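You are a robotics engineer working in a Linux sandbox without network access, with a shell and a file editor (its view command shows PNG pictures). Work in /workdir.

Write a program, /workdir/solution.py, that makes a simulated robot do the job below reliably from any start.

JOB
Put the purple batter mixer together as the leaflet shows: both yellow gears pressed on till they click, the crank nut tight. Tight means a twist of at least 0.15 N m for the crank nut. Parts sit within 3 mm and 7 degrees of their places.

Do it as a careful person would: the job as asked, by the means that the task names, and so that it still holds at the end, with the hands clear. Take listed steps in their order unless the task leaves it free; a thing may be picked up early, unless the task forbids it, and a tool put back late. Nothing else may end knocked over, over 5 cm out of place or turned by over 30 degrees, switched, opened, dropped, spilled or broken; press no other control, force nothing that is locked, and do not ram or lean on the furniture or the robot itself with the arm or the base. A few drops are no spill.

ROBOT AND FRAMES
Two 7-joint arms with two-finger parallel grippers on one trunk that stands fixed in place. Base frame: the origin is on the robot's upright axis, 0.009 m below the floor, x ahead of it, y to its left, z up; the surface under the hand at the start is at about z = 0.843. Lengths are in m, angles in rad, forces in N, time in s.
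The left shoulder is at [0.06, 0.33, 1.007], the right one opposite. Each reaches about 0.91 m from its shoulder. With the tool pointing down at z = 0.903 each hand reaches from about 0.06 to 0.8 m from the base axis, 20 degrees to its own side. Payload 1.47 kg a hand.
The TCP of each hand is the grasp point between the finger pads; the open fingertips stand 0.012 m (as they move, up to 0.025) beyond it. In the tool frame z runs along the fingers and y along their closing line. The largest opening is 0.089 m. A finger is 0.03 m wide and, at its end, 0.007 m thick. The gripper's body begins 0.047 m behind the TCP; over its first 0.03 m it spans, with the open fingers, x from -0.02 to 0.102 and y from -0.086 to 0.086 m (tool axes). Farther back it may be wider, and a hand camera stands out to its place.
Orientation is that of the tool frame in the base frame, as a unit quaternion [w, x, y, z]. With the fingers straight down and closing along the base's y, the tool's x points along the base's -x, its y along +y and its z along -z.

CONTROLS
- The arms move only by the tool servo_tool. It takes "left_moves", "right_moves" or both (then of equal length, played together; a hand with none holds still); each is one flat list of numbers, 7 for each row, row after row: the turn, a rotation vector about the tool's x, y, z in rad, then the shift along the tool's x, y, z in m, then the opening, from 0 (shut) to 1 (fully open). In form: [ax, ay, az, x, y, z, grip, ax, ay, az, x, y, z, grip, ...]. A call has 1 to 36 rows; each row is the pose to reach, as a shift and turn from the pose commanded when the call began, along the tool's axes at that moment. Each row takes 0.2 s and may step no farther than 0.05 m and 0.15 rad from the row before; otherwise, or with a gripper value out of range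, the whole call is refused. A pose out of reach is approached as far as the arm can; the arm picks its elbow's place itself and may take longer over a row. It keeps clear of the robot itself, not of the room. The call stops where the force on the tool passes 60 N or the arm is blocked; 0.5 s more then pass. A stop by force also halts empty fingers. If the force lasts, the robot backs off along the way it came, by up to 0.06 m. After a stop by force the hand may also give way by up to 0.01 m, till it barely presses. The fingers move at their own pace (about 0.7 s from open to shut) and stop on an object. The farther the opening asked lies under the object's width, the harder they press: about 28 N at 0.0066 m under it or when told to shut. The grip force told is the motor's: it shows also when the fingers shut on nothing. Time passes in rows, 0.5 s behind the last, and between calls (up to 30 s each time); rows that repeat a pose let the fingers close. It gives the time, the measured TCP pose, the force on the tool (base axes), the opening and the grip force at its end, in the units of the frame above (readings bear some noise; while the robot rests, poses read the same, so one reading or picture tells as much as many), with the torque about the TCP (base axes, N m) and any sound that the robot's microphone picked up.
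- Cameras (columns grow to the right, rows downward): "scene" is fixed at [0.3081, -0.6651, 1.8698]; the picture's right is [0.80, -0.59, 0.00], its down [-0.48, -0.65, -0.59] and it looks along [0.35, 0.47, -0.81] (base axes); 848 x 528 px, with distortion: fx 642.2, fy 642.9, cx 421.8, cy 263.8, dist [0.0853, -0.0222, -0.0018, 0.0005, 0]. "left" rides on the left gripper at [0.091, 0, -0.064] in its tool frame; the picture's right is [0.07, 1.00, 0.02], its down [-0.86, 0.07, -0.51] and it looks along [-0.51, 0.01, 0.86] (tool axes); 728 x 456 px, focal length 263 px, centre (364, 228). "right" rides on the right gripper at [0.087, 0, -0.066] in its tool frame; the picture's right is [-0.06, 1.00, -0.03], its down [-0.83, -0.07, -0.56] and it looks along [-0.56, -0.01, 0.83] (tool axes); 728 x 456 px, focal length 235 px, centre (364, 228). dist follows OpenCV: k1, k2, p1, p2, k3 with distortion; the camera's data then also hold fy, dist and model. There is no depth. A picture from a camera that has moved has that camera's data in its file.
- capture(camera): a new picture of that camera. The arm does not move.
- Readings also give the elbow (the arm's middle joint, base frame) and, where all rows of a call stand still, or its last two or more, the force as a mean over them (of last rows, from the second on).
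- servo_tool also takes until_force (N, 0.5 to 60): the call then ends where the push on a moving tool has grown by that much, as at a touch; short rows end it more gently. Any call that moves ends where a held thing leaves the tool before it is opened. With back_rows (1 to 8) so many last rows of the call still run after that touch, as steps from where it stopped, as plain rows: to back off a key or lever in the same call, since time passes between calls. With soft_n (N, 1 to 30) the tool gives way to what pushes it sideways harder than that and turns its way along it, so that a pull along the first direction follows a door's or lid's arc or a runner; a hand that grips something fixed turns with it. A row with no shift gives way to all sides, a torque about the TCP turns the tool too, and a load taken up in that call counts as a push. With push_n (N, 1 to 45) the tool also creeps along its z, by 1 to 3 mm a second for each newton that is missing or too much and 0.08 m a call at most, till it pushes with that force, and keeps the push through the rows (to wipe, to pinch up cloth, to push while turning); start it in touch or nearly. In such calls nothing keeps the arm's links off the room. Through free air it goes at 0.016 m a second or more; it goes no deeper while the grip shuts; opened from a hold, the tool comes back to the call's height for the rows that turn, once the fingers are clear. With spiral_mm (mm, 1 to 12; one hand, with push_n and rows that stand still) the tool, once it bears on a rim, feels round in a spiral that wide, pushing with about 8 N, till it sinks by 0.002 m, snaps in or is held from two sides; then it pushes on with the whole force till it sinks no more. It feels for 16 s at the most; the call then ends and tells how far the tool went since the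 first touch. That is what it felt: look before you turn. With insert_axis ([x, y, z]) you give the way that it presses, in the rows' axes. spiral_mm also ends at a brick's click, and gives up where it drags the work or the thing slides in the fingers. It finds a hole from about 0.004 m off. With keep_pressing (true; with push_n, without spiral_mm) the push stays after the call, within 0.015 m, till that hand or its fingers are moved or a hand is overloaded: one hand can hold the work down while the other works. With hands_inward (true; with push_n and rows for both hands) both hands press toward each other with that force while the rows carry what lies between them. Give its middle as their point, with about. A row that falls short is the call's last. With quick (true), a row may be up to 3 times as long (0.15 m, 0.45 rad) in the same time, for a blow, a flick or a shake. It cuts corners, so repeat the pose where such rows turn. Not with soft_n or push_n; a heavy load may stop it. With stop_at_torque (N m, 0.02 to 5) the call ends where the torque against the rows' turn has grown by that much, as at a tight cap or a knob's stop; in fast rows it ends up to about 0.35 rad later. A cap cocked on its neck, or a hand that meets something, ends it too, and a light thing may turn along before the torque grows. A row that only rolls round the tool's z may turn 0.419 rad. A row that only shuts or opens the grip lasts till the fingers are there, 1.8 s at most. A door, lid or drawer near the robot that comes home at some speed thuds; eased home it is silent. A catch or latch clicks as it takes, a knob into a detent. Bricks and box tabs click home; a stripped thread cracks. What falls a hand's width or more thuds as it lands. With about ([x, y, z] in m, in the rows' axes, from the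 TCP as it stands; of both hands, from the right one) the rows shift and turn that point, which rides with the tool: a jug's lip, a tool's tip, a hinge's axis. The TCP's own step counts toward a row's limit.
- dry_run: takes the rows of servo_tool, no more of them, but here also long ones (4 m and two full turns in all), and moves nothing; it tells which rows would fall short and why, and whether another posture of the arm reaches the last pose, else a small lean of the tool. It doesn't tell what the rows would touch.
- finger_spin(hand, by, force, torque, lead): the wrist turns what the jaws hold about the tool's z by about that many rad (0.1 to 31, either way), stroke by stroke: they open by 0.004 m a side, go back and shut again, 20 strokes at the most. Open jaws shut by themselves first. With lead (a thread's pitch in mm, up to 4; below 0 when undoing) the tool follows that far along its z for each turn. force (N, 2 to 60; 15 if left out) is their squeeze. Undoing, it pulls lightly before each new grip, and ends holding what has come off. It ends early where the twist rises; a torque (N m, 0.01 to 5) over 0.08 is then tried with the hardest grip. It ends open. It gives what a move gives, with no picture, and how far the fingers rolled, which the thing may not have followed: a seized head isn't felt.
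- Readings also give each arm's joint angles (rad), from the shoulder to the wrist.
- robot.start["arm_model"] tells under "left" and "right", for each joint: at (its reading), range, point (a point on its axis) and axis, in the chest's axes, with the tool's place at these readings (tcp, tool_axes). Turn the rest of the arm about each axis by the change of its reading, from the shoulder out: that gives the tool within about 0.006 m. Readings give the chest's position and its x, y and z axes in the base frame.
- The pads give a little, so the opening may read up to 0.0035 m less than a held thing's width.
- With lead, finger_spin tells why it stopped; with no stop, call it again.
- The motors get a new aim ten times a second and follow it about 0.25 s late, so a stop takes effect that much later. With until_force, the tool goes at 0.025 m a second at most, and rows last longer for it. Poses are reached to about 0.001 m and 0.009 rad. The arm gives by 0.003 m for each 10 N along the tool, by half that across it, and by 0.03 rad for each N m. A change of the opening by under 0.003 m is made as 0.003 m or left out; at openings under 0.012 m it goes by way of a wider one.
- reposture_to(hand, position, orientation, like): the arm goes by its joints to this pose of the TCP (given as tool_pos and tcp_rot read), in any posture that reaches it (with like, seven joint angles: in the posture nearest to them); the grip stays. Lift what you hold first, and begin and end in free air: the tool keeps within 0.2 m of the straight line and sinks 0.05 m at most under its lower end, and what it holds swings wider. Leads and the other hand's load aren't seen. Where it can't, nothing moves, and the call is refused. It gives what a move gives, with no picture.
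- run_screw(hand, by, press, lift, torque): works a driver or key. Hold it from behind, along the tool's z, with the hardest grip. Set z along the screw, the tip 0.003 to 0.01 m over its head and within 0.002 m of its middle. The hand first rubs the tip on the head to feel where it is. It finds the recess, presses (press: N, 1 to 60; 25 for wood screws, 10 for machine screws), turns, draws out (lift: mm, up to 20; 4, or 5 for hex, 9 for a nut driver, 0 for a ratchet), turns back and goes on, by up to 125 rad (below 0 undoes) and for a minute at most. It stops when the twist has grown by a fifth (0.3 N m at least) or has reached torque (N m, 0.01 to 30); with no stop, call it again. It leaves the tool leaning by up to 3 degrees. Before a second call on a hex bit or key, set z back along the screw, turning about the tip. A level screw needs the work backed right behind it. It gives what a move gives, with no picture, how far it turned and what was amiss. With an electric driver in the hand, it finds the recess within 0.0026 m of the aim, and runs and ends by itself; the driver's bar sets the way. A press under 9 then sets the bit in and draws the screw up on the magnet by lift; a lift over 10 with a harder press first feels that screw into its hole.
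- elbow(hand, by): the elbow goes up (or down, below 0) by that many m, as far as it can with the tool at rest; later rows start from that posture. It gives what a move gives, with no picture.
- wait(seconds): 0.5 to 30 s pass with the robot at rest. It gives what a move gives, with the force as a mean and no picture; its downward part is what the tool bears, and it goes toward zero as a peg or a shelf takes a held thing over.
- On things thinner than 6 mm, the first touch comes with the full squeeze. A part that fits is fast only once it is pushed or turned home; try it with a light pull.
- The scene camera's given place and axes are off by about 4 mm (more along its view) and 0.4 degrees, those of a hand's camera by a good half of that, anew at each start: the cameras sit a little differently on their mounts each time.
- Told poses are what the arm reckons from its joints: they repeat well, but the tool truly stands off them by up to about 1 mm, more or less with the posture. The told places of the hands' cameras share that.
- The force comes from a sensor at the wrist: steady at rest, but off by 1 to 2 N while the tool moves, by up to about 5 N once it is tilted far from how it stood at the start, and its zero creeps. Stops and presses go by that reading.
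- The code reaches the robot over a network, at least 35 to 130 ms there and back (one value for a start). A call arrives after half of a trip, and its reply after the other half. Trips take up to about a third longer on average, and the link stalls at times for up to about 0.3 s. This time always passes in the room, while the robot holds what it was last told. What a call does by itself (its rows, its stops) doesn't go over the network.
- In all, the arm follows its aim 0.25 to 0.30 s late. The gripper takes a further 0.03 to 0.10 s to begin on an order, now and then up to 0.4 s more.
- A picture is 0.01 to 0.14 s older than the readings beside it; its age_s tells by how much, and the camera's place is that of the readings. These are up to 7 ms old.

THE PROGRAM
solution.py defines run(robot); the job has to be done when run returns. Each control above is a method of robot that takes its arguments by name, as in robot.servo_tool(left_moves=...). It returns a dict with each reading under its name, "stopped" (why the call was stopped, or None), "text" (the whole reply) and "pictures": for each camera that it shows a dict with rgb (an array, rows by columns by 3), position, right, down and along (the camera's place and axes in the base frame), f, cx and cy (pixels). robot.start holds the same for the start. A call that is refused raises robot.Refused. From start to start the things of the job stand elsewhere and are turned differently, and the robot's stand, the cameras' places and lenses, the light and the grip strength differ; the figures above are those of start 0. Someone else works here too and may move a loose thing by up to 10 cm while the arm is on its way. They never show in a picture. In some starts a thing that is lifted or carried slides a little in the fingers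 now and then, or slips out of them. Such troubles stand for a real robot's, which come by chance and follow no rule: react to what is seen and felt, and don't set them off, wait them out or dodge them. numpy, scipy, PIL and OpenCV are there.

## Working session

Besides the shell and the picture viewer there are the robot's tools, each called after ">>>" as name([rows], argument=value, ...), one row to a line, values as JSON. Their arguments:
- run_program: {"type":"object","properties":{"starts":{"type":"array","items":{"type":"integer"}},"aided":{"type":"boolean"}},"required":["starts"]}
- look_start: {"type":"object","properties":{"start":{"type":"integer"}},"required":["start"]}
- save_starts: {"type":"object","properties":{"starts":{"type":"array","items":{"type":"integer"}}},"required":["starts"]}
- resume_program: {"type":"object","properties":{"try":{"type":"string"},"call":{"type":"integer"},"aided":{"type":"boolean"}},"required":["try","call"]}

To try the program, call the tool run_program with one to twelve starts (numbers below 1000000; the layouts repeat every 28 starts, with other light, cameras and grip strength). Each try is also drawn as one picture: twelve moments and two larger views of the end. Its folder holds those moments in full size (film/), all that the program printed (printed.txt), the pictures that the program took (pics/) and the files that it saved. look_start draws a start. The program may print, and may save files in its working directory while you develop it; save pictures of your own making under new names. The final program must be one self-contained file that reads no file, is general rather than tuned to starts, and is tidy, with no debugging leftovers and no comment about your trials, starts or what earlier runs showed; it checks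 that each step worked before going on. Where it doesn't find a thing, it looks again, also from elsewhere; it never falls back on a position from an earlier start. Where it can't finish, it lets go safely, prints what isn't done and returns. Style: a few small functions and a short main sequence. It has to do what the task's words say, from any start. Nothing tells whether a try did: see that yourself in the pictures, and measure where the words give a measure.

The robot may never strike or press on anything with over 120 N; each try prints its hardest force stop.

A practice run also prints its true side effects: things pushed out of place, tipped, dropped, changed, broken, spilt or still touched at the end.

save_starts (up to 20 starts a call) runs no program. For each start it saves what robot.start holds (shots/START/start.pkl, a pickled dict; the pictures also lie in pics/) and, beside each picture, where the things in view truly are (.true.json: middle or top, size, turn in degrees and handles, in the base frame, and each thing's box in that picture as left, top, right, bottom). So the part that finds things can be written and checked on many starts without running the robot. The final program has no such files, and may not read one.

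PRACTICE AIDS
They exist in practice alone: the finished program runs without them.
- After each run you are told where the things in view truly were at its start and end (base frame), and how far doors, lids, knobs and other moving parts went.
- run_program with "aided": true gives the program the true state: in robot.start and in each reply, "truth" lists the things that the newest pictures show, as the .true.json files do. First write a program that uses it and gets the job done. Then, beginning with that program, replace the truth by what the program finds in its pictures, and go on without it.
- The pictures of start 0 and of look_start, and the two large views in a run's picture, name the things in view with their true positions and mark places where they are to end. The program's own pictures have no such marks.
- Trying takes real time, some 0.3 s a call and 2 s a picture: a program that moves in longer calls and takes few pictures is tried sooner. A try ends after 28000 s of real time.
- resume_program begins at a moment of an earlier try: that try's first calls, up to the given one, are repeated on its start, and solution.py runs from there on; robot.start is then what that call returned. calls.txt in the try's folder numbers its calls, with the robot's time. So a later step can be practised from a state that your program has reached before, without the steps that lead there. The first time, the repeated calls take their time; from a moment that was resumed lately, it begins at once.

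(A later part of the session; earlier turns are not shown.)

```bash
cd /workdir && cat src/30_find.py src/35_room.py src/40_hand.py
```

```text
# ---------------------------------------------------------------- finding things

SURE, LIKELY = 0.55, 0.33       # shares of an outline that have to show


def votes(points, views, images, doubt=0.7):
    """The mean of the images at the points, over the views that show them; lowered where those are few."""
    total, count = np.zeros(points.shape[:-1]), np.full(points.shape[:-1], doubt)
    for view, image in zip(views, images):
        values = sample(cv2.merge([image * view.open, view.open.astype(np.float32)]), view.project(points))
        total, count = total + values[..., 0], count + values[..., 1]
    return total / count


def fit_sockets(bowl, views):
    """The bowl with this rim, turned and made as high as its two sockets show."""
    sockets = search(bowl.showing(SOCKETS), views, grid(0, 0, span(0.014, 0.002), 0, 0, span(1.57, 0.04)), 0.002)
    rim = bowl.at(z=RIM_Z)
    height = (rim - sockets.at(z=SOCKET_Z))[2] / (RIM_Z - SOCKET_Z)
    return Body(BOWL, rim - UP * RIM_Z * height, sockets.axes, np.array([bowl.scale[0], height]))


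def find_bowl(views, ceiling):
    """The bowl, whose foot gives the table's height and whose size gives that of all parts."""
    points = lattice((0.15, -0.7, ceiling - 0.55), (1.1, 0.7, ceiling - 0.1), 0.015)
    score = ndimage.gaussian_filter(votes(points, views, [v.tinted(PURPLE) for v in views]) ** 2, 2.5)
    bowl = Body(BOWL, points.reshape(-1, 3)[score.argmax()] - 0.05 * UP, np.eye(3), np.full(2, 0.001)).showing(RIM)
    bowl = search(bowl, views, grid(span(0.03, 0.006), span(0.03, 0.006), span(0.04, 0.008)), 0.011)
    bowl = refine(bowl, views, (0.01, 0.01, 0.01, 0, 0, 0, 0.1), reach=12)
    return refine(fit_sockets(bowl, views), views, BOWL_DOUBT, reach=5)


def patches(kind, views, points):
    """The places near a lattice's points where the views agree on the kind's patch of colour, the clearest first."""
    radius, step = kind.mark[3] / 1000, points[1, 0, 0, 0] - points[0, 0, 0, 0]
    heights = [view.data["position"][2] - points[0, 0, 0, 2] for view in views]
    images = [view.tinted(kind.colour, 4 * radius * view.data["f"] / h) for view, h in zip(views, heights)]
    score, width = votes(points, views, images) ** 2, np.array([1, 1, 0]) * radius / step
    score = ndimage.gaussian_filter(score, 0.5 * width) - ndimage.gaussian_filter(score, 1.5 * width)
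    peaks = (score == ndimage.maximum_filter(score, 3 * width + (3, 3, 11))) & (score > 0.02)
    crowding = votes(points[:, :, :1], views, [view.busy for view in views])
    score *= 1.1 - ndimage.gaussian_filter(crowding, width + (5, 5, 0))
    for point in points[peaks][np.argsort(-score[peaks])]:
        near = lattice(point - 1.6 * radius, point + 1.7 * radius, radius / 5)
        middle = np.average(near.reshape(-1, 3), 0, votes(near, views, images).ravel() ** 8 + 1e-12)
        yield point if kind is LID else middle


def pose_at(body, views, table):
    """The best fit of the body, in any heading, with its patch of colour about where it is now."""
    air = body.bulk[:, 2].min() - table
    if abs(air) < (0.008 if body.tilt else 0.02):
        body = body._replace(pos=body.pos - air * UP)
    fine, lean = span(0.003, 0.001), 0.1 * (body.tilt > 0)
    if body.kind is LID:
        tilted = body.tilt > 0
        wide = span(0.04, 0.004 * (1 + tilted))
        disc = search(body.showing(DISC), views, grid(wide, wide, span(0.04 * tilted, 0.01), 0, 0, span(3 * tilted, 0.5)), 0.008)
        body = refine(disc, views, (0.01, 0.01, 0.003 + lean / 10, 2 * lean, 2 * lean), reach=8)._replace(kind=LID)
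    else:
        wide = 0.002 + body.kind.mark[3] / 12000
        body = search(body, views, grid(0, 0, 0, 0, 0, span(3.14, 0.05)), 0.002)
        body = search(body, views, grid(span(2 * wide, wide / 2), span(2 * wide, wide / 2)), wide)
    body = search(body, views, grid(fine, fine, 0, 0, 0, span(0.1, 0.05)))
    body = search(body, views, grid(0, 0, 0, 0, 0, span(3.14, 0.03)), basis=body.axes)
    body = search(body, views, grid(fine, fine, span(0.004, 0.002)))
    return refine(body, views, (0.003, 0.003, 0.003, lean, lean, 0.05))


def settled(part, views, table):
    """The part fitted as resting on the table, unless the views show that it is propped up."""
    resting, fine = part, span(0.004, 0.001)
    if part.kind is BEATER and part.tilt > 0.6:
        tilt = np.pi / 2 + np.arctan(BEATER_SLOPE * part.scale[0] / part.scale[1])
        resting = part._replace(axes=turned(heading(part.axes[:, 2]) + np.pi / 2, tilt) @ turned(np.pi / 4))
    resting = resting._replace(pos=resting.pos + UP * (table - resting.bulk[:, 2].min()))
    resting = search(resting, views, grid(fine, fine, 0, 0, 0, span(0.06, 0.03)))
    resting = refine(resting, views, (0.003, 0.003, 0.0002, 0, 0, 0.05))
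    return resting if support(resting, views) > 0.8 * support(part, views) else part


def fits_at(mark, kind, views, bowl):
    """Each way in which a part of this kind could rest with its patch of colour at the mark, as (score, body)."""
    views, table = sorted((view for view in views if view.shows(mark)), key=lambda v: -v.pixels(1, mark)), bowl.pos[2]
    near, tilts = views[:5], (0, *kind.falls)
    if bowl.covers(mark):
        views, tilts = near, np.arange(0, 3.2, 0.35)
    for tilt in tilts if len(near) > 1 else ():
        body = Body(kind, np.zeros(3), turned(0, tilt), bowl.scale)
        body = body._replace(pos=mark - body.mark)
        if body.bulk[:, 2].min() > table - 0.02:
            body = pose_at(body, near, table)
            odd = 0.05 * body.toppled + 0.1 * (body.bulk[:, 2].min() > table + 0.02 and not bowl.covers(mark))
            yield 0.3 * support(body, near) + 0.7 * support(body, views) - odd, body


def find_parts(kind, views, known, low, high, count):
    """Up to `count` parts of a kind between two corners, other than the known bodies, of which the bowl is the first."""
    found, bowl = [], known[0]
    anywhere, in_bowl = (lattice((*a, 0.008), (*b, 0.18), (0.006, 0.006, 0.01)) + bowl.pos[2] * UP
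                         for a, b in ((low, high), (bowl.pos[:2] - 0.09, bowl.pos[:2] + 0.09)))
    past_known = [view.hiding(*(view.project(body.bulk) for body in known)) for view in views]
    for seen, points, tries in ((past_known, anywhere, 12), (views, in_bowl, 6), (views, anywhere, 6)):
        for mark in itertools.islice(patches(kind, seen, points), tries):
            found = distinct([*found, *fits_at(mark, kind, views, bowl)], known[1:])[:count]
            if sum(score > SURE for score, _ in found) == count:
                return [body for _, body in found]
    return [body for score, body in found if score > LIKELY - 0.12 * body.toppled]


def distinct(fits, known):
    """The best of each cluster of (score, body), the surest first, but for those that are known bodies."""
    kept = []
    for score, body in sorted(fits, key=lambda fit: -fit[0]):
        if all(np.linalg.norm(body.mark - other.mark) > 0.018 for other in [*known, *(b for _, b in kept)]):
            kept.append((score, body))
    return kept


# ---------------------------------------------------------------- what is in the way

CORNER, CELL, BARRED = np.array([0.1, -0.8]), 0.0025, 100
COLUMNS = lattice((*CORNER + 0.005, 0), (1.1, 0.8, 0.265), 0.01)


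def skyline(views, table):
    """Over a 1 cm grid: the greatest height of things that the views allow, and where the table lies bare."""
    share = votes(COLUMNS + table * UP, views, [view.busy for view in views], 1e-3)
    gaps = np.cumsum(ndimage.maximum_filter(share, (1, 1, 2)) < 0.75, 2)
    labels = ndimage.label(ndimage.binary_opening(share[..., 0] < 0.75, iterations=2))[0]
    bare = labels == np.bincount(labels[25:65, 50:110].ravel(), minlength=2)[1:].argmax() + 1
    top = cv2.fillConvexPoly(np.zeros(bare.shape), cv2.convexHull(np.argwhere(bare.T).astype(np.int32)), 1)
    heights = 0.01 * (gaps < 3).sum(2) * (share[..., 0] > 0.75) * ndimage.binary_erosion(top, iterations=2)
    return np.minimum(heights, leaflet_slope(views, table)), bare


def leaflet_slope(views, table):
    """A bound on the heights where the leaflet stands, which is wide and white and leans back."""
    paper = votes(COLUMNS[:, :, 0] + table * UP, views, [np.float32(view.lab[..., 0] > 60) for view in views])
    sheet = ndimage.binary_opening(ndimage.uniform_filter(paper, 5) > 0.4, np.ones((6, 22)))
    sheet = ndimage.binary_dilation(sheet, np.ones((15, 3)))
    return np.where(sheet, 0.03 + 0.013 * np.cumsum(np.cumsum(sheet & (paper > 0.25), 0) > 0, 0), 1)


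def footprint(body, margin):
    """The cells of the 1 cm grid that lie under a body or within `margin` of it."""
    corners = cv2.convexHull(((body.bulk[:, :2] - CORNER) / 0.01).astype(np.int32)[:, ::-1].copy())
    covered = cv2.fillConvexPoly(np.zeros(COLUMNS.shape[:2]), corners, 1)
    return ndimage.distance_transform_edt(covered == 0) <= margin / 0.01


def cells(points):
    index = np.clip(((points[..., :2] - CORNER) / CELL).astype(int), 0, (399, 639))
    return index[..., 0], index[..., 1]


def grown(heights, sideways, upward):
    disc = cv2.getStructuringElement(cv2.MORPH_ELLIPSE, (2 * round(sideways / CELL) + 1,) * 2)
    return cv2.dilate((heights + upward * (heights > 0)).astype(np.float32), disc)


class Room:
    """Height maps of the known bodies, which bar the way, and of the other things, whose heights are upper bounds."""

    def __init__(self, table, clutter, bodies):
        known, clutter = np.zeros((400, 640)), np.kron(clutter, np.ones((4, 4)))
        for body in bodies:
            np.maximum.at(known, cells(body.bulk), body.bulk[:, 2] - table)
        both = np.maximum(known, clutter)
        self.table, self.for_arm = table, grown(both, 0.05, 0.05)
        self.levels = [(BARRED, grown(known, 0.004, 0)), (1.5, grown(clutter, 0.005, 0.005)),
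                       (0.3, grown(both, 0.01, 0.006)), (0.1, grown(both, 0.022, 0.018))]

    def cost(self, hand, poses, width, held=None):
        """For each pose: how near the hand, its load and its arm come to things and to the ends of the arm's reach."""
        shape = hand_shape(0) + np.multiply.outer(width, hand_shape(1) - hand_shape(0))
        shape = shape if held is None else np.vstack([shape, held.bulk])
        points = poses[:, None, :3] + shape @ np.swapaxes(tool_axes(poses), 1, 2) - self.table * UP
        where = cells(points)
        cost = sum(weight * np.sqrt((points[..., 2] < heights[where]).sum(1)) for weight, heights in self.levels)
        strain, links = hand.arm(poses)
        height = links[..., 2] - self.table
        return cost + strain + 3 * (height < self.for_arm[cells(links)]).sum(1) + BARRED * (height < 0.065).any(1)


# ---------------------------------------------------------------- the hands
# A pose is x, y, z of the TCP, the heading of the camera's side, the fingers' lean toward it, and their lean sideways.

FLIP = np.diag([1.0, -1.0, -1.0])
OPENING, TIP = 0.089, 0.025         # the widest opening; how far nearly shut fingertips stand beyond the TCP
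UPPER_ARM, FOREARM = 0.2977, 0.3512
PARK = (0.4, 0.48)                  # where the left hand waits; the right one waits opposite
GIVE = 0.00015                      # of the arm across the tool, in m for each N


def tool_axes(pose):
    angles = np.asarray(pose, float)[..., 3:] * (1, -1, 1)
    return (Rotation.from_euler("ZYX", angles.reshape(-1, 3)).as_matrix() @ FLIP).reshape(angles.shape + (3,))


def pose_of(pos, axes):
    angles = Rotation.from_matrix((axes @ FLIP).reshape(-1, 3, 3)).as_euler("ZYX") * (1, -1, 1)
    return np.concatenate([pos, angles.reshape(pos.shape)], -1)


def raised(pose, by):
    return pose + np.r_[by * UP, 0, 0, 0]


@functools.cache
def hand_shape(width):
    """Points on the fingers, the gripper's body and the camera, in the tool frame."""
    finger = ((0, 25), (7, 25), (0, 12), (13, 12), (13, 0), (13, -10), (13, -20), (26, -27), (38, -35), (50, -42))
    solids = [box(span(15, 7.5), np.multiply((1, -1), 500 * width + y), [z]) for y, z in finger]
    solids += [box(span(28, 14), span(52, 13), [-46]), box((-36, 36), span(52, 13), (-75, -100, -130, -160)),
               box([-64], span(18, 18), (-84, -105, -125)), box(range(44, 115, 14), span(22, 11), [-64]),
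               box([114], span(22, 11), (-85, -105))]
    return np.vstack(solids) / 1000


class Hand:
    def __init__(self, robot, side):
        self.robot, self.side, self.sign = robot, side, 1 if side == "left" else -1
        self.shoulder = np.add(robot.start["chest position"], robot.start["arm_model"][side]["point"][0])
        self.error, self.grip, self.held, self.clicks = np.zeros(6), 1.0, None, 0
        self.tare, self.sag, self.bracing = np.zeros((2, 3)), np.zeros(2), np.zeros(2)
        self.read(robot.start)
        self.aim = self.pose

    def read(self, reply):
        self.reply, self.pos = reply, np.array(reply[self.side + "_tool_pos"])
        self.axes = Rotation.from_quat(np.roll(reply[self.side + "_tcp_rot"], -1)).as_matrix()
        self.pose, self.width = pose_of(self.pos, self.axes), reply[self.side + "_grip_width"]
        self.force, self.torque = np.array([reply[self.side + "_ft_force"], reply[self.side + "_wrist_torque"]]) - self.tare
        self.clicks += bool(re.search("heard.*(snap|click)", reply["text"]))

    def zero(self):
        """Counts force and torque from what they are now."""
        self.tare += (self.force, self.torque)
        self.force, self.torque = np.zeros((2, 3))

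    @property
    def twist(self):
        """The torque about the held part's upright."""
        return (self.torque + np.cross(self.pos - self.load.pos, self.force))[2]

    @property
    def load(self):
        """The held part where it is in the room; `held` is the same in the tool frame."""
        return self.held._replace(pos=self.pos + self.axes @ self.held.pos, axes=self.axes @ self.held.axes)

    @load.setter
    def load(self, part):
        self.held = part._replace(pos=(part.pos - self.pos) @ self.axes, axes=self.axes.T @ part.axes)

    def look(self, table):
        """A new view, with the fingers and the gripper's body masked out."""
        self.read(self.robot.wait(seconds=0.5))
        picture = self.robot.capture(camera=self.side)["pictures"][self.side]
        half, tip = self.width / 2, TIP + 0.002 if self.width < 0.08 else 0.015
        solids = [box((-0.02, 0.031), (-0.06, 0.06), (-0.08, -0.044))]
        for s in (1, -1):
            solids.append(box((-0.017, 0.017), (s * (half - 0.001), s * (half + 0.012)), (-0.03, tip)))
            solids.append(box((-0.02, 0.022), (s * half, s * (half + 0.04)), (-0.08, tip - 0.037)))
        return View(picture, self.error, table, [self.pos + s @ self.axes.T for s in solids])

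    def swivel(self, pose):
        """The pose's heading against the way out from the shoulder; the wrist ends near half a turn either way."""
        return wrap(pose[..., 3] - heading(pose[..., :3] - 0.247 * tool_axes(pose)[..., 2] - self.shoulder))

    def posture(self, poses):
        """For each pose, with the elbow up: the wrist's and the elbow's places, and the last three joints' angles."""
        across, _, along = np.moveaxis(tool_axes(poses), 2, 0)
        flange = poses[:, :3] - 0.247 * along - self.shoulder
        forearm = unit(flange * (1, 1, 0))
        for _ in range(4):
            offset = unit(forearm - along * dot(forearm, along))
            wrist = flange - 0.076 * offset
            side, length = unit(np.cross(UP, wrist)), np.linalg.norm(wrist, axis=1, keepdims=True)
            bend = np.arccos(np.clip((length ** 2 + FOREARM ** 2 - UPPER_ARM ** 2) / (2 * length * FOREARM), -1, 1))
            to_wrist, forearm = ((np.cos(a) * wrist + np.sin(a) * np.cross(side, wrist)) / length for a in (bend, bend + 0.22))
        angles = (np.arctan2(dot(along, side), dot(along, np.cross(side, forearm))), np.arccos(dot(along, forearm)),
                  np.arctan2(dot(across, np.cross(offset, along)), dot(across, offset)))
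        return wrist, wrist - FOREARM * to_wrist, np.hstack(angles)

    def arm(self, poses):
        """For each pose: how near the arm is to its limits, and points along its wrist and forearm."""
        wrist, elbow, angles = self.posture(poses)
        length, flange = np.linalg.norm(wrist, axis=1), poses[:, :3] - 0.247 * tool_axes(poses)[..., 2] - self.shoulder
        other_arm = np.linspace(self.shoulder[:2], np.multiply(PARK, (1, self.sign)), 5) * (1, -1) - self.shoulder[:2]
        bent, apart = length < 0.58, np.linalg.norm(flange[:, None, :2] - other_arm, axis=2).min(1)
        limits = ((length, 0.6, 0.642), (-np.hypot(wrist[:, 0], wrist[:, 1]), -0.15, -0.1), (-wrist[:, 0], -0.12, -0.06),
                  (abs(angles[:, 0]) * bent, 1.6, 2.3), (-angles[:, 1] - ~bent, -0.5, -0.25),
                  (abs(angles[:, 2]) * bent, 2, 2.7), (abs(self.swivel(poses)), 2.2, 2.7), (-apart, -0.26, -0.18))
        strain = sum(np.interp(value, (easy, end, end + 0.005, end + 1), (0, 1.5, BARRED, 20 * BARRED))
                     for value, easy, end in limits)
        links = [0.75 * flange + 0.25 * (poses[:, :3] - self.shoulder), flange, *np.linspace(wrist, elbow, 5)]
        return strain, self.shoulder + np.stack(links, 1)

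    def lift_elbow(self):
        """Takes the elbow back to its highest place if it has drifted off it."""
        if self.reply[self.side + "_elbow"][2] < (self.shoulder + self.posture(self.pose[None])[1][0])[2] - 0.008:
            self.read(self.robot.elbow(hand=self.side, by=0.3))

    def uncross(self):
        """Takes the shoulder out of its mirrored posture, in which its joints are near their ends."""
        joints, way = self.reply[self.side + "_joint angles"], heading(self.posture(self.pose[None])[0][0])
        if abs(joints[2]) > 1.5:
            with contextlib.suppress(self.robot.Refused):
                self.read(self.robot.reposture_to(
                    hand=self.side, position=self.pos.tolist(), orientation=list(self.reply[self.side + "_tcp_rot"]),
                    like=[float(-self.sign * way), -joints[1], 0, *joints[3:]]))
                self.aim = self.pose

    def unwind(self, pose):
        """Goes to a pose from one with the camera toward the trunk, turning away from the nearer end of the wrist."""
        start, side = self.aim.copy(), np.pi / 2 * self.sign * np.sign(self.reply[self.side + "_joint angles"][6])
        start[3] = side + wrap(start[3] - side)
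        self.play(np.linspace(start, pose, 30))

    def play(self, poses, **options):
        """Runs through the poses, one a row, and keeps track of the commanded pose, from which rows count."""
        poses, axes, width = np.array(poses), tool_axes(self.aim), self.width
        turns = Rotation.from_matrix(axes.T @ tool_axes(poses)).as_rotvec()
        rows = np.c_[turns, (poses[:, :3] - self.aim[:3]) @ axes, np.full(len(poses), self.grip)]
        self.read(self.robot.servo_tool(**{self.side + "_moves": rows.ravel().tolist()}, **options))
        miss, gain = wrap(self.pose - poses[-1]), np.array([0.4, 0.4, 0.4, 0.1, 0.1, 0.1])
        if "now the measured one" in self.reply["text"] or np.abs(miss[3:]).max() > 0.06:
            gain[:], self.bracing = 1, np.zeros(2)
        elif options or np.linalg.norm(miss[:3]) > 0.002:
            gain = np.r_[np.full(2, np.linalg.norm(miss[:2]) > 0.002 and options.keys() <= {"until_force"}), 1, 0, 0, 0]
        self.aim = poses[-1] + gain * miss
        if self.held and (self.width < 0.002 or "left the tool" in self.reply["text"]):
            self.held = None
            raise Trouble("the part slipped out of the fingers")
        if self.held and self.width < width - 0.004:
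            raise Trouble("the part slid in the fingers")
        return self.reply["stopped"]

    def between(self, a, b, step):
        """Rows from one pose to another, turning the way round that the wrist allows."""
        way, swivel = b - a, self.swivel(b) - self.swivel(a)
        way[3] = swivel + wrap(way[3] - swivel)
        count = int(max(np.linalg.norm(way[:3]) / step, np.abs(way[3:]).sum() / 0.14)) + 1
        return a + np.arange(1, count + 1)[:, None] / count * way

    def move(self, pose, step=0.015, **options):
        """Goes straight to a pose; tells whether one of the options ended the move before that."""
        start, rows = self.aim, self.between(self.aim, np.asarray(pose, float), step)
        for chunk in np.array_split(rows, len(rows) // 36 + 1):
            stopped = self.play(chunk, **options)
            if stopped and options:
                return True
            if stopped or np.abs(wrap(self.pose - chunk[-1]) / np.repeat((0.01, 0.06), 3)).max() > 1:
                self.play(self.between(self.aim, start, step)[:36])
                raise Trouble(f"the {self.side} hand didn't get to its pose")
        return False

    def touch(self, pose, force=3):
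        self.zero()
        self.sag = np.zeros(2)
        return self.move(pose, 0.0015, until_force=force)

    def jaws(self, width):
        self.grip, self.held = min(width / OPENING, 1), None
        self.play([self.aim] * 2)

    def press(self, force, poses=None, **options):
        """Pushes straight down, standing still or running through the poses, braced against the arm's sideways sag."""
        poses, bracing = [self.aim] * 7 if poses is None else poses, force * self.sag
        self.aim, self.bracing = self.aim + np.r_[bracing - self.bracing, 0, 0, 0, 0], bracing
        stopped = self.play(poses, push_n=force, insert_axis=(-UP @ self.axes).tolist(), **options)
        if force >= 10 and not stopped:
            self.sag += 0.7 * (self.pos - self.aim[:3] - GIVE * self.force)[:2] / force
        return stopped
```

```bash
cd /workdir && cat src/50_plan.py src/55_steps.py src/60_bench.py
```

```text
# ---------------------------------------------------------------- grips

PLAY = 0.018        # by how much the jaws open wider than a part


def pinch(anchor, depth, yaw, lean):
    """The pose at which the pads reach `depth` below a point and have it midway between their edges."""
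    pose, slope, side = np.array([0, 0, 0, yaw, lean, 0.0]), np.tan(abs(lean)) + 1e-9, 1 if lean >= 0 else -1
    ahead = (min(depth / slope, 0.03 / np.cos(lean) - depth * slope) - depth * slope) / 2
    pose[:3] = anchor - turned(yaw) @ (side * ahead, 0, depth) - tool_axes(pose) @ (-side * 0.015, 0, TIP)
    return pose


def footward(part):
    return heading(-part.axes[:, 2] if part.tilt < 2.8 else part.pos)


def grips(part, cramped=False):
    """The poses in which a hand can take a part, standing or fallen, and the part's width between the pads in each.

    In a cramped place, any grip across the whole part will do to get it out."""
    if part.tilt < 0.2:
        width, heights = part.kind.grip
        yaws = np.arange(len(heights)) * 2 * np.pi / len(heights) + part.yaw * (len(heights) == 4)
        ways = [(pinch(part.at(z=z) + 0.004 * UP, 0.004, yaw, lean), width)
                for z, yaw in zip(heights, yaws) for lean in (0, 0.12, 0.25, 0.45, 0.65, 0.85, 1)]
    else:
        anchors, floor = [(part.at(x, 0, z), width) for width, x, z in part.kind.fallen_grips], part.bulk[:, 2].min()
        ways = [(pinch(anchor, np.clip(anchor[2] - floor - 0.003, 0.002, 0.011), footward(part) + back, lean), width)
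                for anchor, width in anchors for back in (0, np.pi) for lean in (-0.6, -0.3, 0, 0.3, 0.6, 0.8, 1, 1.08, 1.16)]
    for yaw, aside in box(span(3, np.pi / 12), span(0.008, 0.008)) if cramped else ():
        local = part.bulk @ turned(yaw)
        middle, width = (local.min(0) + local.max(0)) / 2 + (aside, 0, 0), np.ptp(local[:, 1]) - 0.006
        ways += [(pinch(turned(yaw) @ middle, 0.002, yaw, 0), width / part.scale[0])] * int(width + PLAY < OPENING)
    poses, widths = map(np.array, zip(*ways))
    return poses, widths * part.scale[0]


def spun(body, turns, spots=None):
    """The body turned about the upright by each of the angles, as many bodies in one; also moved to each spot."""
    axes = Rotation.from_rotvec(np.outer(turns, UP)).as_matrix()
    if spots is None:
        return body._replace(pos=np.tile(body.pos, (len(axes), 1)), axes=axes @ body.axes)
    base = np.r_[body.bulk[:, :2].mean(0), body.bulk[:, 2].min()]
    pos = spots[:, None] + axes @ (body.pos - base)
    return body._replace(pos=pos.reshape(-1, 3), axes=np.tile(axes @ body.axes, (len(spots), 1, 1)))


def carried(poses, part, goals):
    """For each goal and each grip on the part: the hand's pose once the part is at that goal."""
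    turns = goals.axes @ part.axes.T
    pos = goals.pos[:, None] + (poses[:, :3] - part.pos) @ np.swapaxes(turns, 1, 2)
    return pose_of(pos, turns[:, None] @ tool_axes(poses))


def righted(part):
    """A fallen part turned toward upright, as far as a hand near the table can turn it."""
    return part.moved(np.r_[0, 0, 0, turned(footward(part))[:, 1] * min(part.tilt, 1.4)])


# ---------------------------------------------------------------- the leaflet's steps

class Step(NamedTuple):
    """Heights are those of the part's foot over the bowl's foot, in the outlines' units."""
    kind: Kind
    x: float
    entry: float            # from here on the part is lowered by feel
    seat: float
    slack: float            # it is home within this height of its seat
    force: float            # the push that takes it home
    mixer: np.ndarray       # what shows of the mixer before this step

    def goal(self, mixer):
        return Body(self.kind, mixer.at(self.x, 0, self.seat), mixer.axes, mixer.scale)

    def goals(self, mixer):
        return spun(self.goal(mixer), np.arange(0, 6.28, self.kind.period or np.pi / 12))

    def gap(self, part, mixer):
        return part.pos[2] - self.goal(mixer).pos[2]

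    def home(self, part, mixer):
        return self.gap(part, mixer) < self.slack * mixer.scale[1]

    def entered(self, part, mixer):
        """Whether the part stands well on its shaft or in its socket."""
        aside = np.linalg.norm((part.pos - self.goal(mixer).pos)[:2])
        halfway = (self.entry - self.seat) * mixer.scale[1] / 2
        return part.kind is self.kind and aside < 0.006 and part.tilt < 0.3 and abs(self.gap(part, mixer)) < halfway


ARMED = np.vstack([BOWL.edges[:-len(SOCKETS)]] + [shifted(COLLAR, x, 5) for x in SIDES])
COVERED = shifted(np.vstack([DISC, BOSSES, POST]), 0, LID_Z)
GEARED = np.vstack([shifted(np.vstack([DISC, POST[2:-2]]), 0, LID_Z)] + [shifted(HUB, x, 104) for x in SIDES])
STEPS = [*(Step(BEATER, x, 30, 5, 8, 3, BOWL.edges) for x in SIDES),
         Step(LID, 0, 127, LID_Z, 3.2, 12, ARMED),
         *(Step(GEAR, x, 127, 104, 3, 45, COVERED) for x in SIDES),
         Step(DRIVE, 0, 163, 104.3, 4.5, 5, GEARED),
         Step(CRANK, 0, 170, 128.3, 6, 6, GEARED),
         Step(NUT, 0, 175, 145.8, 4, 20, GEARED)]


# ---------------------------------------------------------------- the table as far as it is known

SWEEP = ((0.36, 0.38, 0.35), (0.5, 0.46, 0.6), (0.66, 0.36, 0.6), (0.66, 0.12, 0.6), (0.48, 0.07, 0.6), (0.35, 0.12, 0.35))
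RELAY = 4           # the cost of setting a part down to take it anew
LID_PLAY = 0.15     # how far the beaters let the lid turn in the bowl


class Bench:
    def __init__(self, robot):
        self.robot, self.hands = robot, [Hand(robot, "left"), Hand(robot, "right")]
        self.table = min(hand.pos[2] for hand in self.hands) - 0.3
        self.clutter, self.bare = np.zeros(COLUMNS.shape[:2]), None
        self.mixer, self.loose, self.done = None, [], []
        self.calibrated = False
        self.bumps = 0      # how often the fingers have met something since they last took a part
        self.skew = 0.0     # how far the lid has turned in the bowl

    @property
    def step(self):
        return STEPS[min(len(self.done), len(STEPS) - 1)]

    @property
    def covered(self):
        return any(step.kind is LID for step in self.done)

    def bodies(self, without=None):
        fitted = [step.goal(self.mixer) for step in self.done]
        return [self.mixer, *fitted, *(part for part in self.loose if part is not without)]

    def room(self, without=None):
        return Room(self.table, self.clutter, self.bodies(without))

    def note_obstacle(self, points):
        """Enters points at which something was felt into the map."""
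        self.bumps += 1
        np.maximum.at(self.clutter, tuple(index // 4 for index in cells(points)), points[:, 2] - self.table + 0.005)

    def replace(self, old, *new):
        self.loose = [part for part in self.loose if part is not old] + list(new)

    # ---- getting about

    def go(self, hand, pose):
        """Takes a hand to a pose by the clearest of many routes."""
        room, routes = self.room(), []
        far = np.linalg.norm((pose - hand.aim)[:2]) > 0.14
        for k in range(100):
            ends = np.array([hand.aim, pose])
            ends[:, 2] = max(*ends[:, 2], self.table + 0.2 * far) + k % 5 * 0.05
            ends[:, :2] += unit(hand.shoulder[:2] - ends[:, :2]) * RANDOM.uniform(0, 0.002 * k, (2, 1)) * (k > 4)
            ends[0, 3:] = ends[k % 3 // 2, 3:]
            middle = np.median(hand.between(*ends, 0.01), 0) + RANDOM.normal(0, 0.001 * k, 6) * (1, 1, 0, 0, 2, 0)
            stops = [hand.aim, ends[0], *[middle] * (k > 40), ends[1], pose]
            rows = np.vstack([hand.between(a, b, 0.012) for a, b in itertools.pairwise(stops)])
            cost = room.cost(hand, rows, hand.width, hand.held)
            over_bowl = self.mixer.covers(rows, 0.04).sum() if hand.held else 0
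            routes.append((cost.sum() + 0.15 * len(rows) + 0.3 * over_bowl, cost - hand.arm(rows)[0], stops))
            if not far and cost.max() < cost[[0, -1]].max() + 0.3:
                break
        _, crowding, stops = min(routes, key=lambda route: route[0])
        if crowding.max() > crowding[0] + BARRED:
            raise Trouble(f"the way of the {hand.side} hand is barred")
        for stop in stops[1:]:
            if np.abs(wrap(stop - hand.aim)).max() > 0.002:
                sinking = stop[2] < min(hand.aim[2] - 0.012, self.table + 0.29)
                if hand.move(stop, 0.025, **{"until_force": 12} if sinking else {}):
                    raise Trouble(f"the {hand.side} hand met something on its way down")
                if not hand.held and stop[2] > self.table + 0.3:
                    hand.uncross()
                hand.lift_elbow()

    def near(self, hand, pose):
        """The free pose that is nearest to this one."""
        shifts = grid(span(0.14, 0.02), span(0.14, 0.02), (0, 0.02, 0.05))
        cost = self.room().cost(hand, pose + shifts, hand.width, hand.held)
        return pose + shifts[np.argmin(cost + 25 * np.linalg.norm(shifts, axis=1))]

    def park(self, hand):
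        if abs(hand.aim[1]) < 0.4 or hand.aim[0] > 0.44 or hand.aim[2] < self.table + 0.3:
            self.go(hand, np.array([PARK[0], PARK[1] * hand.sign, self.table + 0.32, 0, 0.45, 0]))

    def make_way(self, hand):
        self.park(self.hands[hand is self.hands[0]])

    def look_from(self, hand, poses):
        self.make_way(hand)
        views = []
        for pose in poses:
            self.go(hand, self.near(hand, np.array(pose)))
            views.append(hand.look(self.table))
        return views

    def glance(self, hand, pose, aside=0.045):
        """Views from either side of a pose, and from the pose itself."""
        back = -0.055 if pose[4] > -0.3 else 0.02
        shifts = np.array([(back, aside, 0.01), (back, -aside, 0.01), (0, 0, 0)]) @ turned(pose[3]).T
        return self.look_from(hand, pose + np.c_[shifts, np.zeros((3, 3))])

    # ---- looking round

    def find_mixer(self):
        """Spreads the arms and finds the bowl, from higher up if need be."""
        views, height = [hand.look(self.table) for hand in self.hands], max(hand.pos[2] for hand in self.hands) + 0.04
        for hand in self.hands:
            hand.move(np.r_[hand.aim[:2], height, hand.aim[3:]], 0.03)
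            hand.unwind(np.array([0.5, 0.3 * hand.sign, height, 0, 0, 0]))
            hand.lift_elbow()
        for inward in (0, 0.5, -0.4):
            for hand in self.hands:
                hand.move((0.44, 0.28 * hand.sign, height, -inward * hand.sign, 0.6, 0), 0.03)
                views.append(hand.look(self.table))
            views.append(View(self.robot.capture(camera="scene")["pictures"]["scene"], np.zeros(6), self.table))
            bowl = find_bowl(views, height)
            if max(support(refine(bowl, [view], BOWL_DOUBT[:3]), [view]) for view in views) > SURE:
                self.mixer, self.table = bowl, bowl.pos[2]
                return
        raise Trouble("the bowl isn't to be seen")

    def sweep(self, scatter=0.0):
        """Views of the whole table; `scatter` varies the places that they are taken from."""
        views = []
        for hand in self.hands:
            poses = np.array([(x, y * hand.sign, self.table + 0.32, 0, lean, 0) for x, y, lean in SWEEP])
            views += self.look_from(hand, poses + RANDOM.uniform(-scatter, scatter, poses.shape) * (1, 1, 0, 10, 0, 0))
        return views

    def calibrate(self, views, felt=None):
        """Fits the bowl together with the mounting errors of the hands' cameras; `felt` is the table's height."""
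        cameras = [hand.error for hand in self.hands]
        for reach in (8, 4):
            self.mixer = refine(fit_sockets(self.mixer, views), views, BOWL_DOUBT, reach, cameras=cameras)
        if felt and abs(felt - self.mixer.pos[2]) < 0.006:
            bowl = self.mixer._replace(pos=np.r_[self.mixer.pos[:2], felt])
            self.mixer = refine(bowl, views, np.r_[BOWL_DOUBT[:2], 0, BOWL_DOUBT[3:]], 8, cameras=cameras)
        self.table = self.mixer.pos[2]

    def feel_table(self):
        """The table's height, by a light touch on a free spot."""
        spot = self.spots(0.07)[0]
        hand = self.hands[int(spot[1] < 0)]
        self.make_way(hand)
        hand.jaws(0.02)
        self.go(hand, self.near(hand, np.r_[spot[:2], self.table + TIP + 0.02, 0, 0, 0]))
        height = hand.touch(np.r_[hand.aim[:2], self.table + TIP - 0.012, hand.aim[3:]]) and hand.pos[2] - TIP
        hand.move(raised(hand.aim, 0.15))
        hand.jaws(OPENING)
        return height

    def circle_bowl(self, hand):
        """Close views of the bowl from several sides."""
        out = heading(self.mixer.pos - hand.shoulder)
        sides = ((-2, 0), (-0.7, 0.5), (0.7, 0), (2, -0.2))
        return self.look_from(hand, [np.r_[self.mixer.pos + 0.18 * UP, out + turn, lean, 0] for turn, lean in sides])

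    def take_stock(self, views):
        """Finds the parts that are still to be fitted, and maps whatever else stands on the table."""
        self.loose, kinds = [], [step.kind for step in STEPS[len(self.done):]]
        for _, group in itertools.groupby(sorted(kinds, key=lambda kind: kind is not LID), id):
            kind, *more = group
            self.loose += find_parts(kind, views, self.bodies(), (0.22, -0.7), (1.02, 0.7), 1 + len(more))
        self.clutter, self.bare = skyline(views, self.table)
        for body in self.bodies():
            self.clutter[footprint(body, 0.025)] = 0
            self.bare |= footprint(body, 0.025)

    def survey(self):
        """Looks the whole table over; the first time, it calibrates the cameras too."""
        if self.calibrated:
            views = self.sweep(0.05) + self.circle_bowl(self.hands[int(self.mixer.pos[1] < 0)])
            with contextlib.suppress(Trouble):      # a lid that isn't fitted yet may hide it
                self.track_mixer(views)
        else:
            self.find_mixer()
            views = self.sweep()
            self.calibrate(views)
            self.take_stock(views)
            felt = self.feel_table()
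            self.calibrate(views + [view for hand in self.hands for view in self.circle_bowl(hand)], felt)
            self.calibrated = True
        self.take_stock(views)

    def track_mixer(self, views):
        """Brings the mixer's place up to date; tells by how far it had moved."""
        before = self.mixer.showing(self.step.mixer)
        mixer = track(before, views)
        if support(mixer, views) < SURE:
            other = search(before, views, grid(span(0.12, 0.006), span(0.12, 0.006)), 0.008)
            other = refine(other, views, (0.01, 0.01), reach=12)
            other = track(search(other, views, grid(0, 0, 0, 0, 0, span(1.57, 0.03)), 0.002), views)
            mixer = max(mixer, other, key=lambda body: support(body, views))
        if support(mixer, views) < LIKELY:
            raise Trouble("the mixer isn't to be seen")
        self.mixer, moved = mixer, np.linalg.norm(mixer.pos - before.pos)
        if moved < 0.012 and self.covered:
            self.skew = np.clip(self.skew + wrap(mixer.yaw - before.yaw, np.pi), -LID_PLAY, LID_PLAY)
        return moved

    def track_part(self, part, views):
        """The part where it is now, at or near its last place."""
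        found = [track(part, views)]
        if support(found[0], views) < SURE:
            low, high = part.mark[:2] - 0.14, part.mark[:2] + 0.14
            found += find_parts(part.kind, views, self.bodies(part), low, high, 1)
        best = max(found, key=lambda body: support(body, views))
        best = best if self.mixer.covers(best.mark) else settled(best, views, self.table)
        if support(best, views) < LIKELY - 0.08 * best.toppled:
            raise Trouble(f"the {part.kind.name} isn't where it was")
        self.replace(part, best)
        return best

    # ---- choosing a hand and a grip

    def spots(self, radius, without=None):
        """Free spots near the middle of the table."""
        free = self.bare & ~np.any([footprint(body, 0.01) for body in self.bodies(without)], 0)
        spots = COLUMNS[::4, ::4, 0].reshape(-1, 3) + self.table * UP
        tight = np.maximum(radius - 0.01 * ndimage.distance_transform_edt(free)[::4, ::4].ravel(), 0)
        far = np.linalg.norm(spots[:, :2] - (0.5, 0), axis=1)
        return spots[np.argsort(far + 30 * tight + RANDOM.uniform(0, 0.2, len(spots)))[:14]]

    def rests(self, part, air=0.012):
        """The part just over free spots, in several headings."""
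        spots = self.spots(np.ptp(part.bulk[:, :2], axis=0).max() / 2 + 0.03, part)
        return spun(part, np.arange(0, 6.28, np.pi / 5), spots + air * UP)

    def plan_slide(self, part):
        """The hand, its pose at the bowl's side and the push that take the mixer away from a part, over free table."""
        ways, leans = np.repeat(ring(1, 0)[:, :3], 3, 0), (-0.35, 0.35, 0.65)
        starts, shifts = self.mixer.at(z=55) - ways * (77 * self.mixer.scale[0] + 0.036), 0.045 * ways
        poses = np.array([pinch(start, 0, heading(way * lean), lean)
                          for start, way, lean in zip(starts, ways, itertools.cycle(leans))])
        pushes, taken = np.c_[0.06 * ways, 0 * ways], ~self.bare | np.any([footprint(p, 0) for p in self.loose], 0)
        costs = np.array([self.costs(self.room(), hand, poses, -PLAY) + hand.arm(poses + pushes)[0] for hand in self.hands])
        if costs.min() >= BARRED:
            raise Trouble("no hand can slide the mixer")
        costs += [taken[self.mixer.covers(COLUMNS[:, :, 0] - shift)].sum() for shift in shifts]
        costs -= 500 * np.linalg.norm(self.mixer.pos + shifts - part.mark, axis=1)
        hand, choice = np.unravel_index(costs.argmin(), costs.shape)
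        return self.hands[hand], poses[choice], pushes[choice]

    def grips(self, part):
        return grips(part, self.covered and self.mixer.covers(part.mark))

    def costs(self, room, hand, poses, widths):
        """What it costs to go down to these poses, and to come up again."""
        flat, widths = poses.reshape(-1, 6), np.broadcast_to(widths, poses.shape[:-1]).ravel()
        cost = room.cost(hand, flat, widths + PLAY) + hand.arm(raised(flat, 0.06))[0] + 0.5 * abs(flat[:, 4])
        return (cost + BARRED * (abs(flat[:, 5]) > 0.5)).reshape(poses.shape[:-1])

    def plan(self, part, step, relay=RELAY):
        """The cheapest way to the part's seat, straight or by way of the table."""
        room, (poses, widths) = self.room(part), self.grips(part)

        def costs(goals, leaning=0):
            ends = carried(poses, part, goals)
            return np.array([self.costs(room, hand, ends, widths) + leaning * abs(ends[..., 4]) for hand in self.hands])

        makeshift = widths != widths[0]
        take = costs(spun(part, [0])) + RANDOM.uniform(0, 0.2 + 4 * self.bumps, len(poses)) + 2 * makeshift
        rests = self.rests(righted(part)) if part.toppled else None
        if rests:
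            finish = costs(rests)
        else:
            finish = costs(step.goals(self.mixer), 0 if part.kind is BEATER else 50)
            finish = np.percentile(finish, 30 if part.kind is NUT else 0, 1, keepdims=True)
        finish += BARRED * makeshift
        total = take + finish
        if total.min() > relay:
            spots = self.rests(part, 0)
            there = costs(spots)
            relayed = take + there + (there + finish.min(1, keepdims=True)).min((0, 2))[:, None] + relay
            if relayed.min() < total.min():
                total, rests = relayed, spots
        hand, spot, grip = np.unravel_index(total.argmin(), total.shape)
        rest = rests and carried(poses, part, rests)[spot, grip]
        return Plan(total.min(), self.hands[hand], part, poses[grip], rest)


class Plan(NamedTuple):
    cost: float
    hand: Hand
    part: Body
    grip: np.ndarray
    rest: np.ndarray    # the pose in which the hand sets the part down on its way; None if it goes straight to its seat
```

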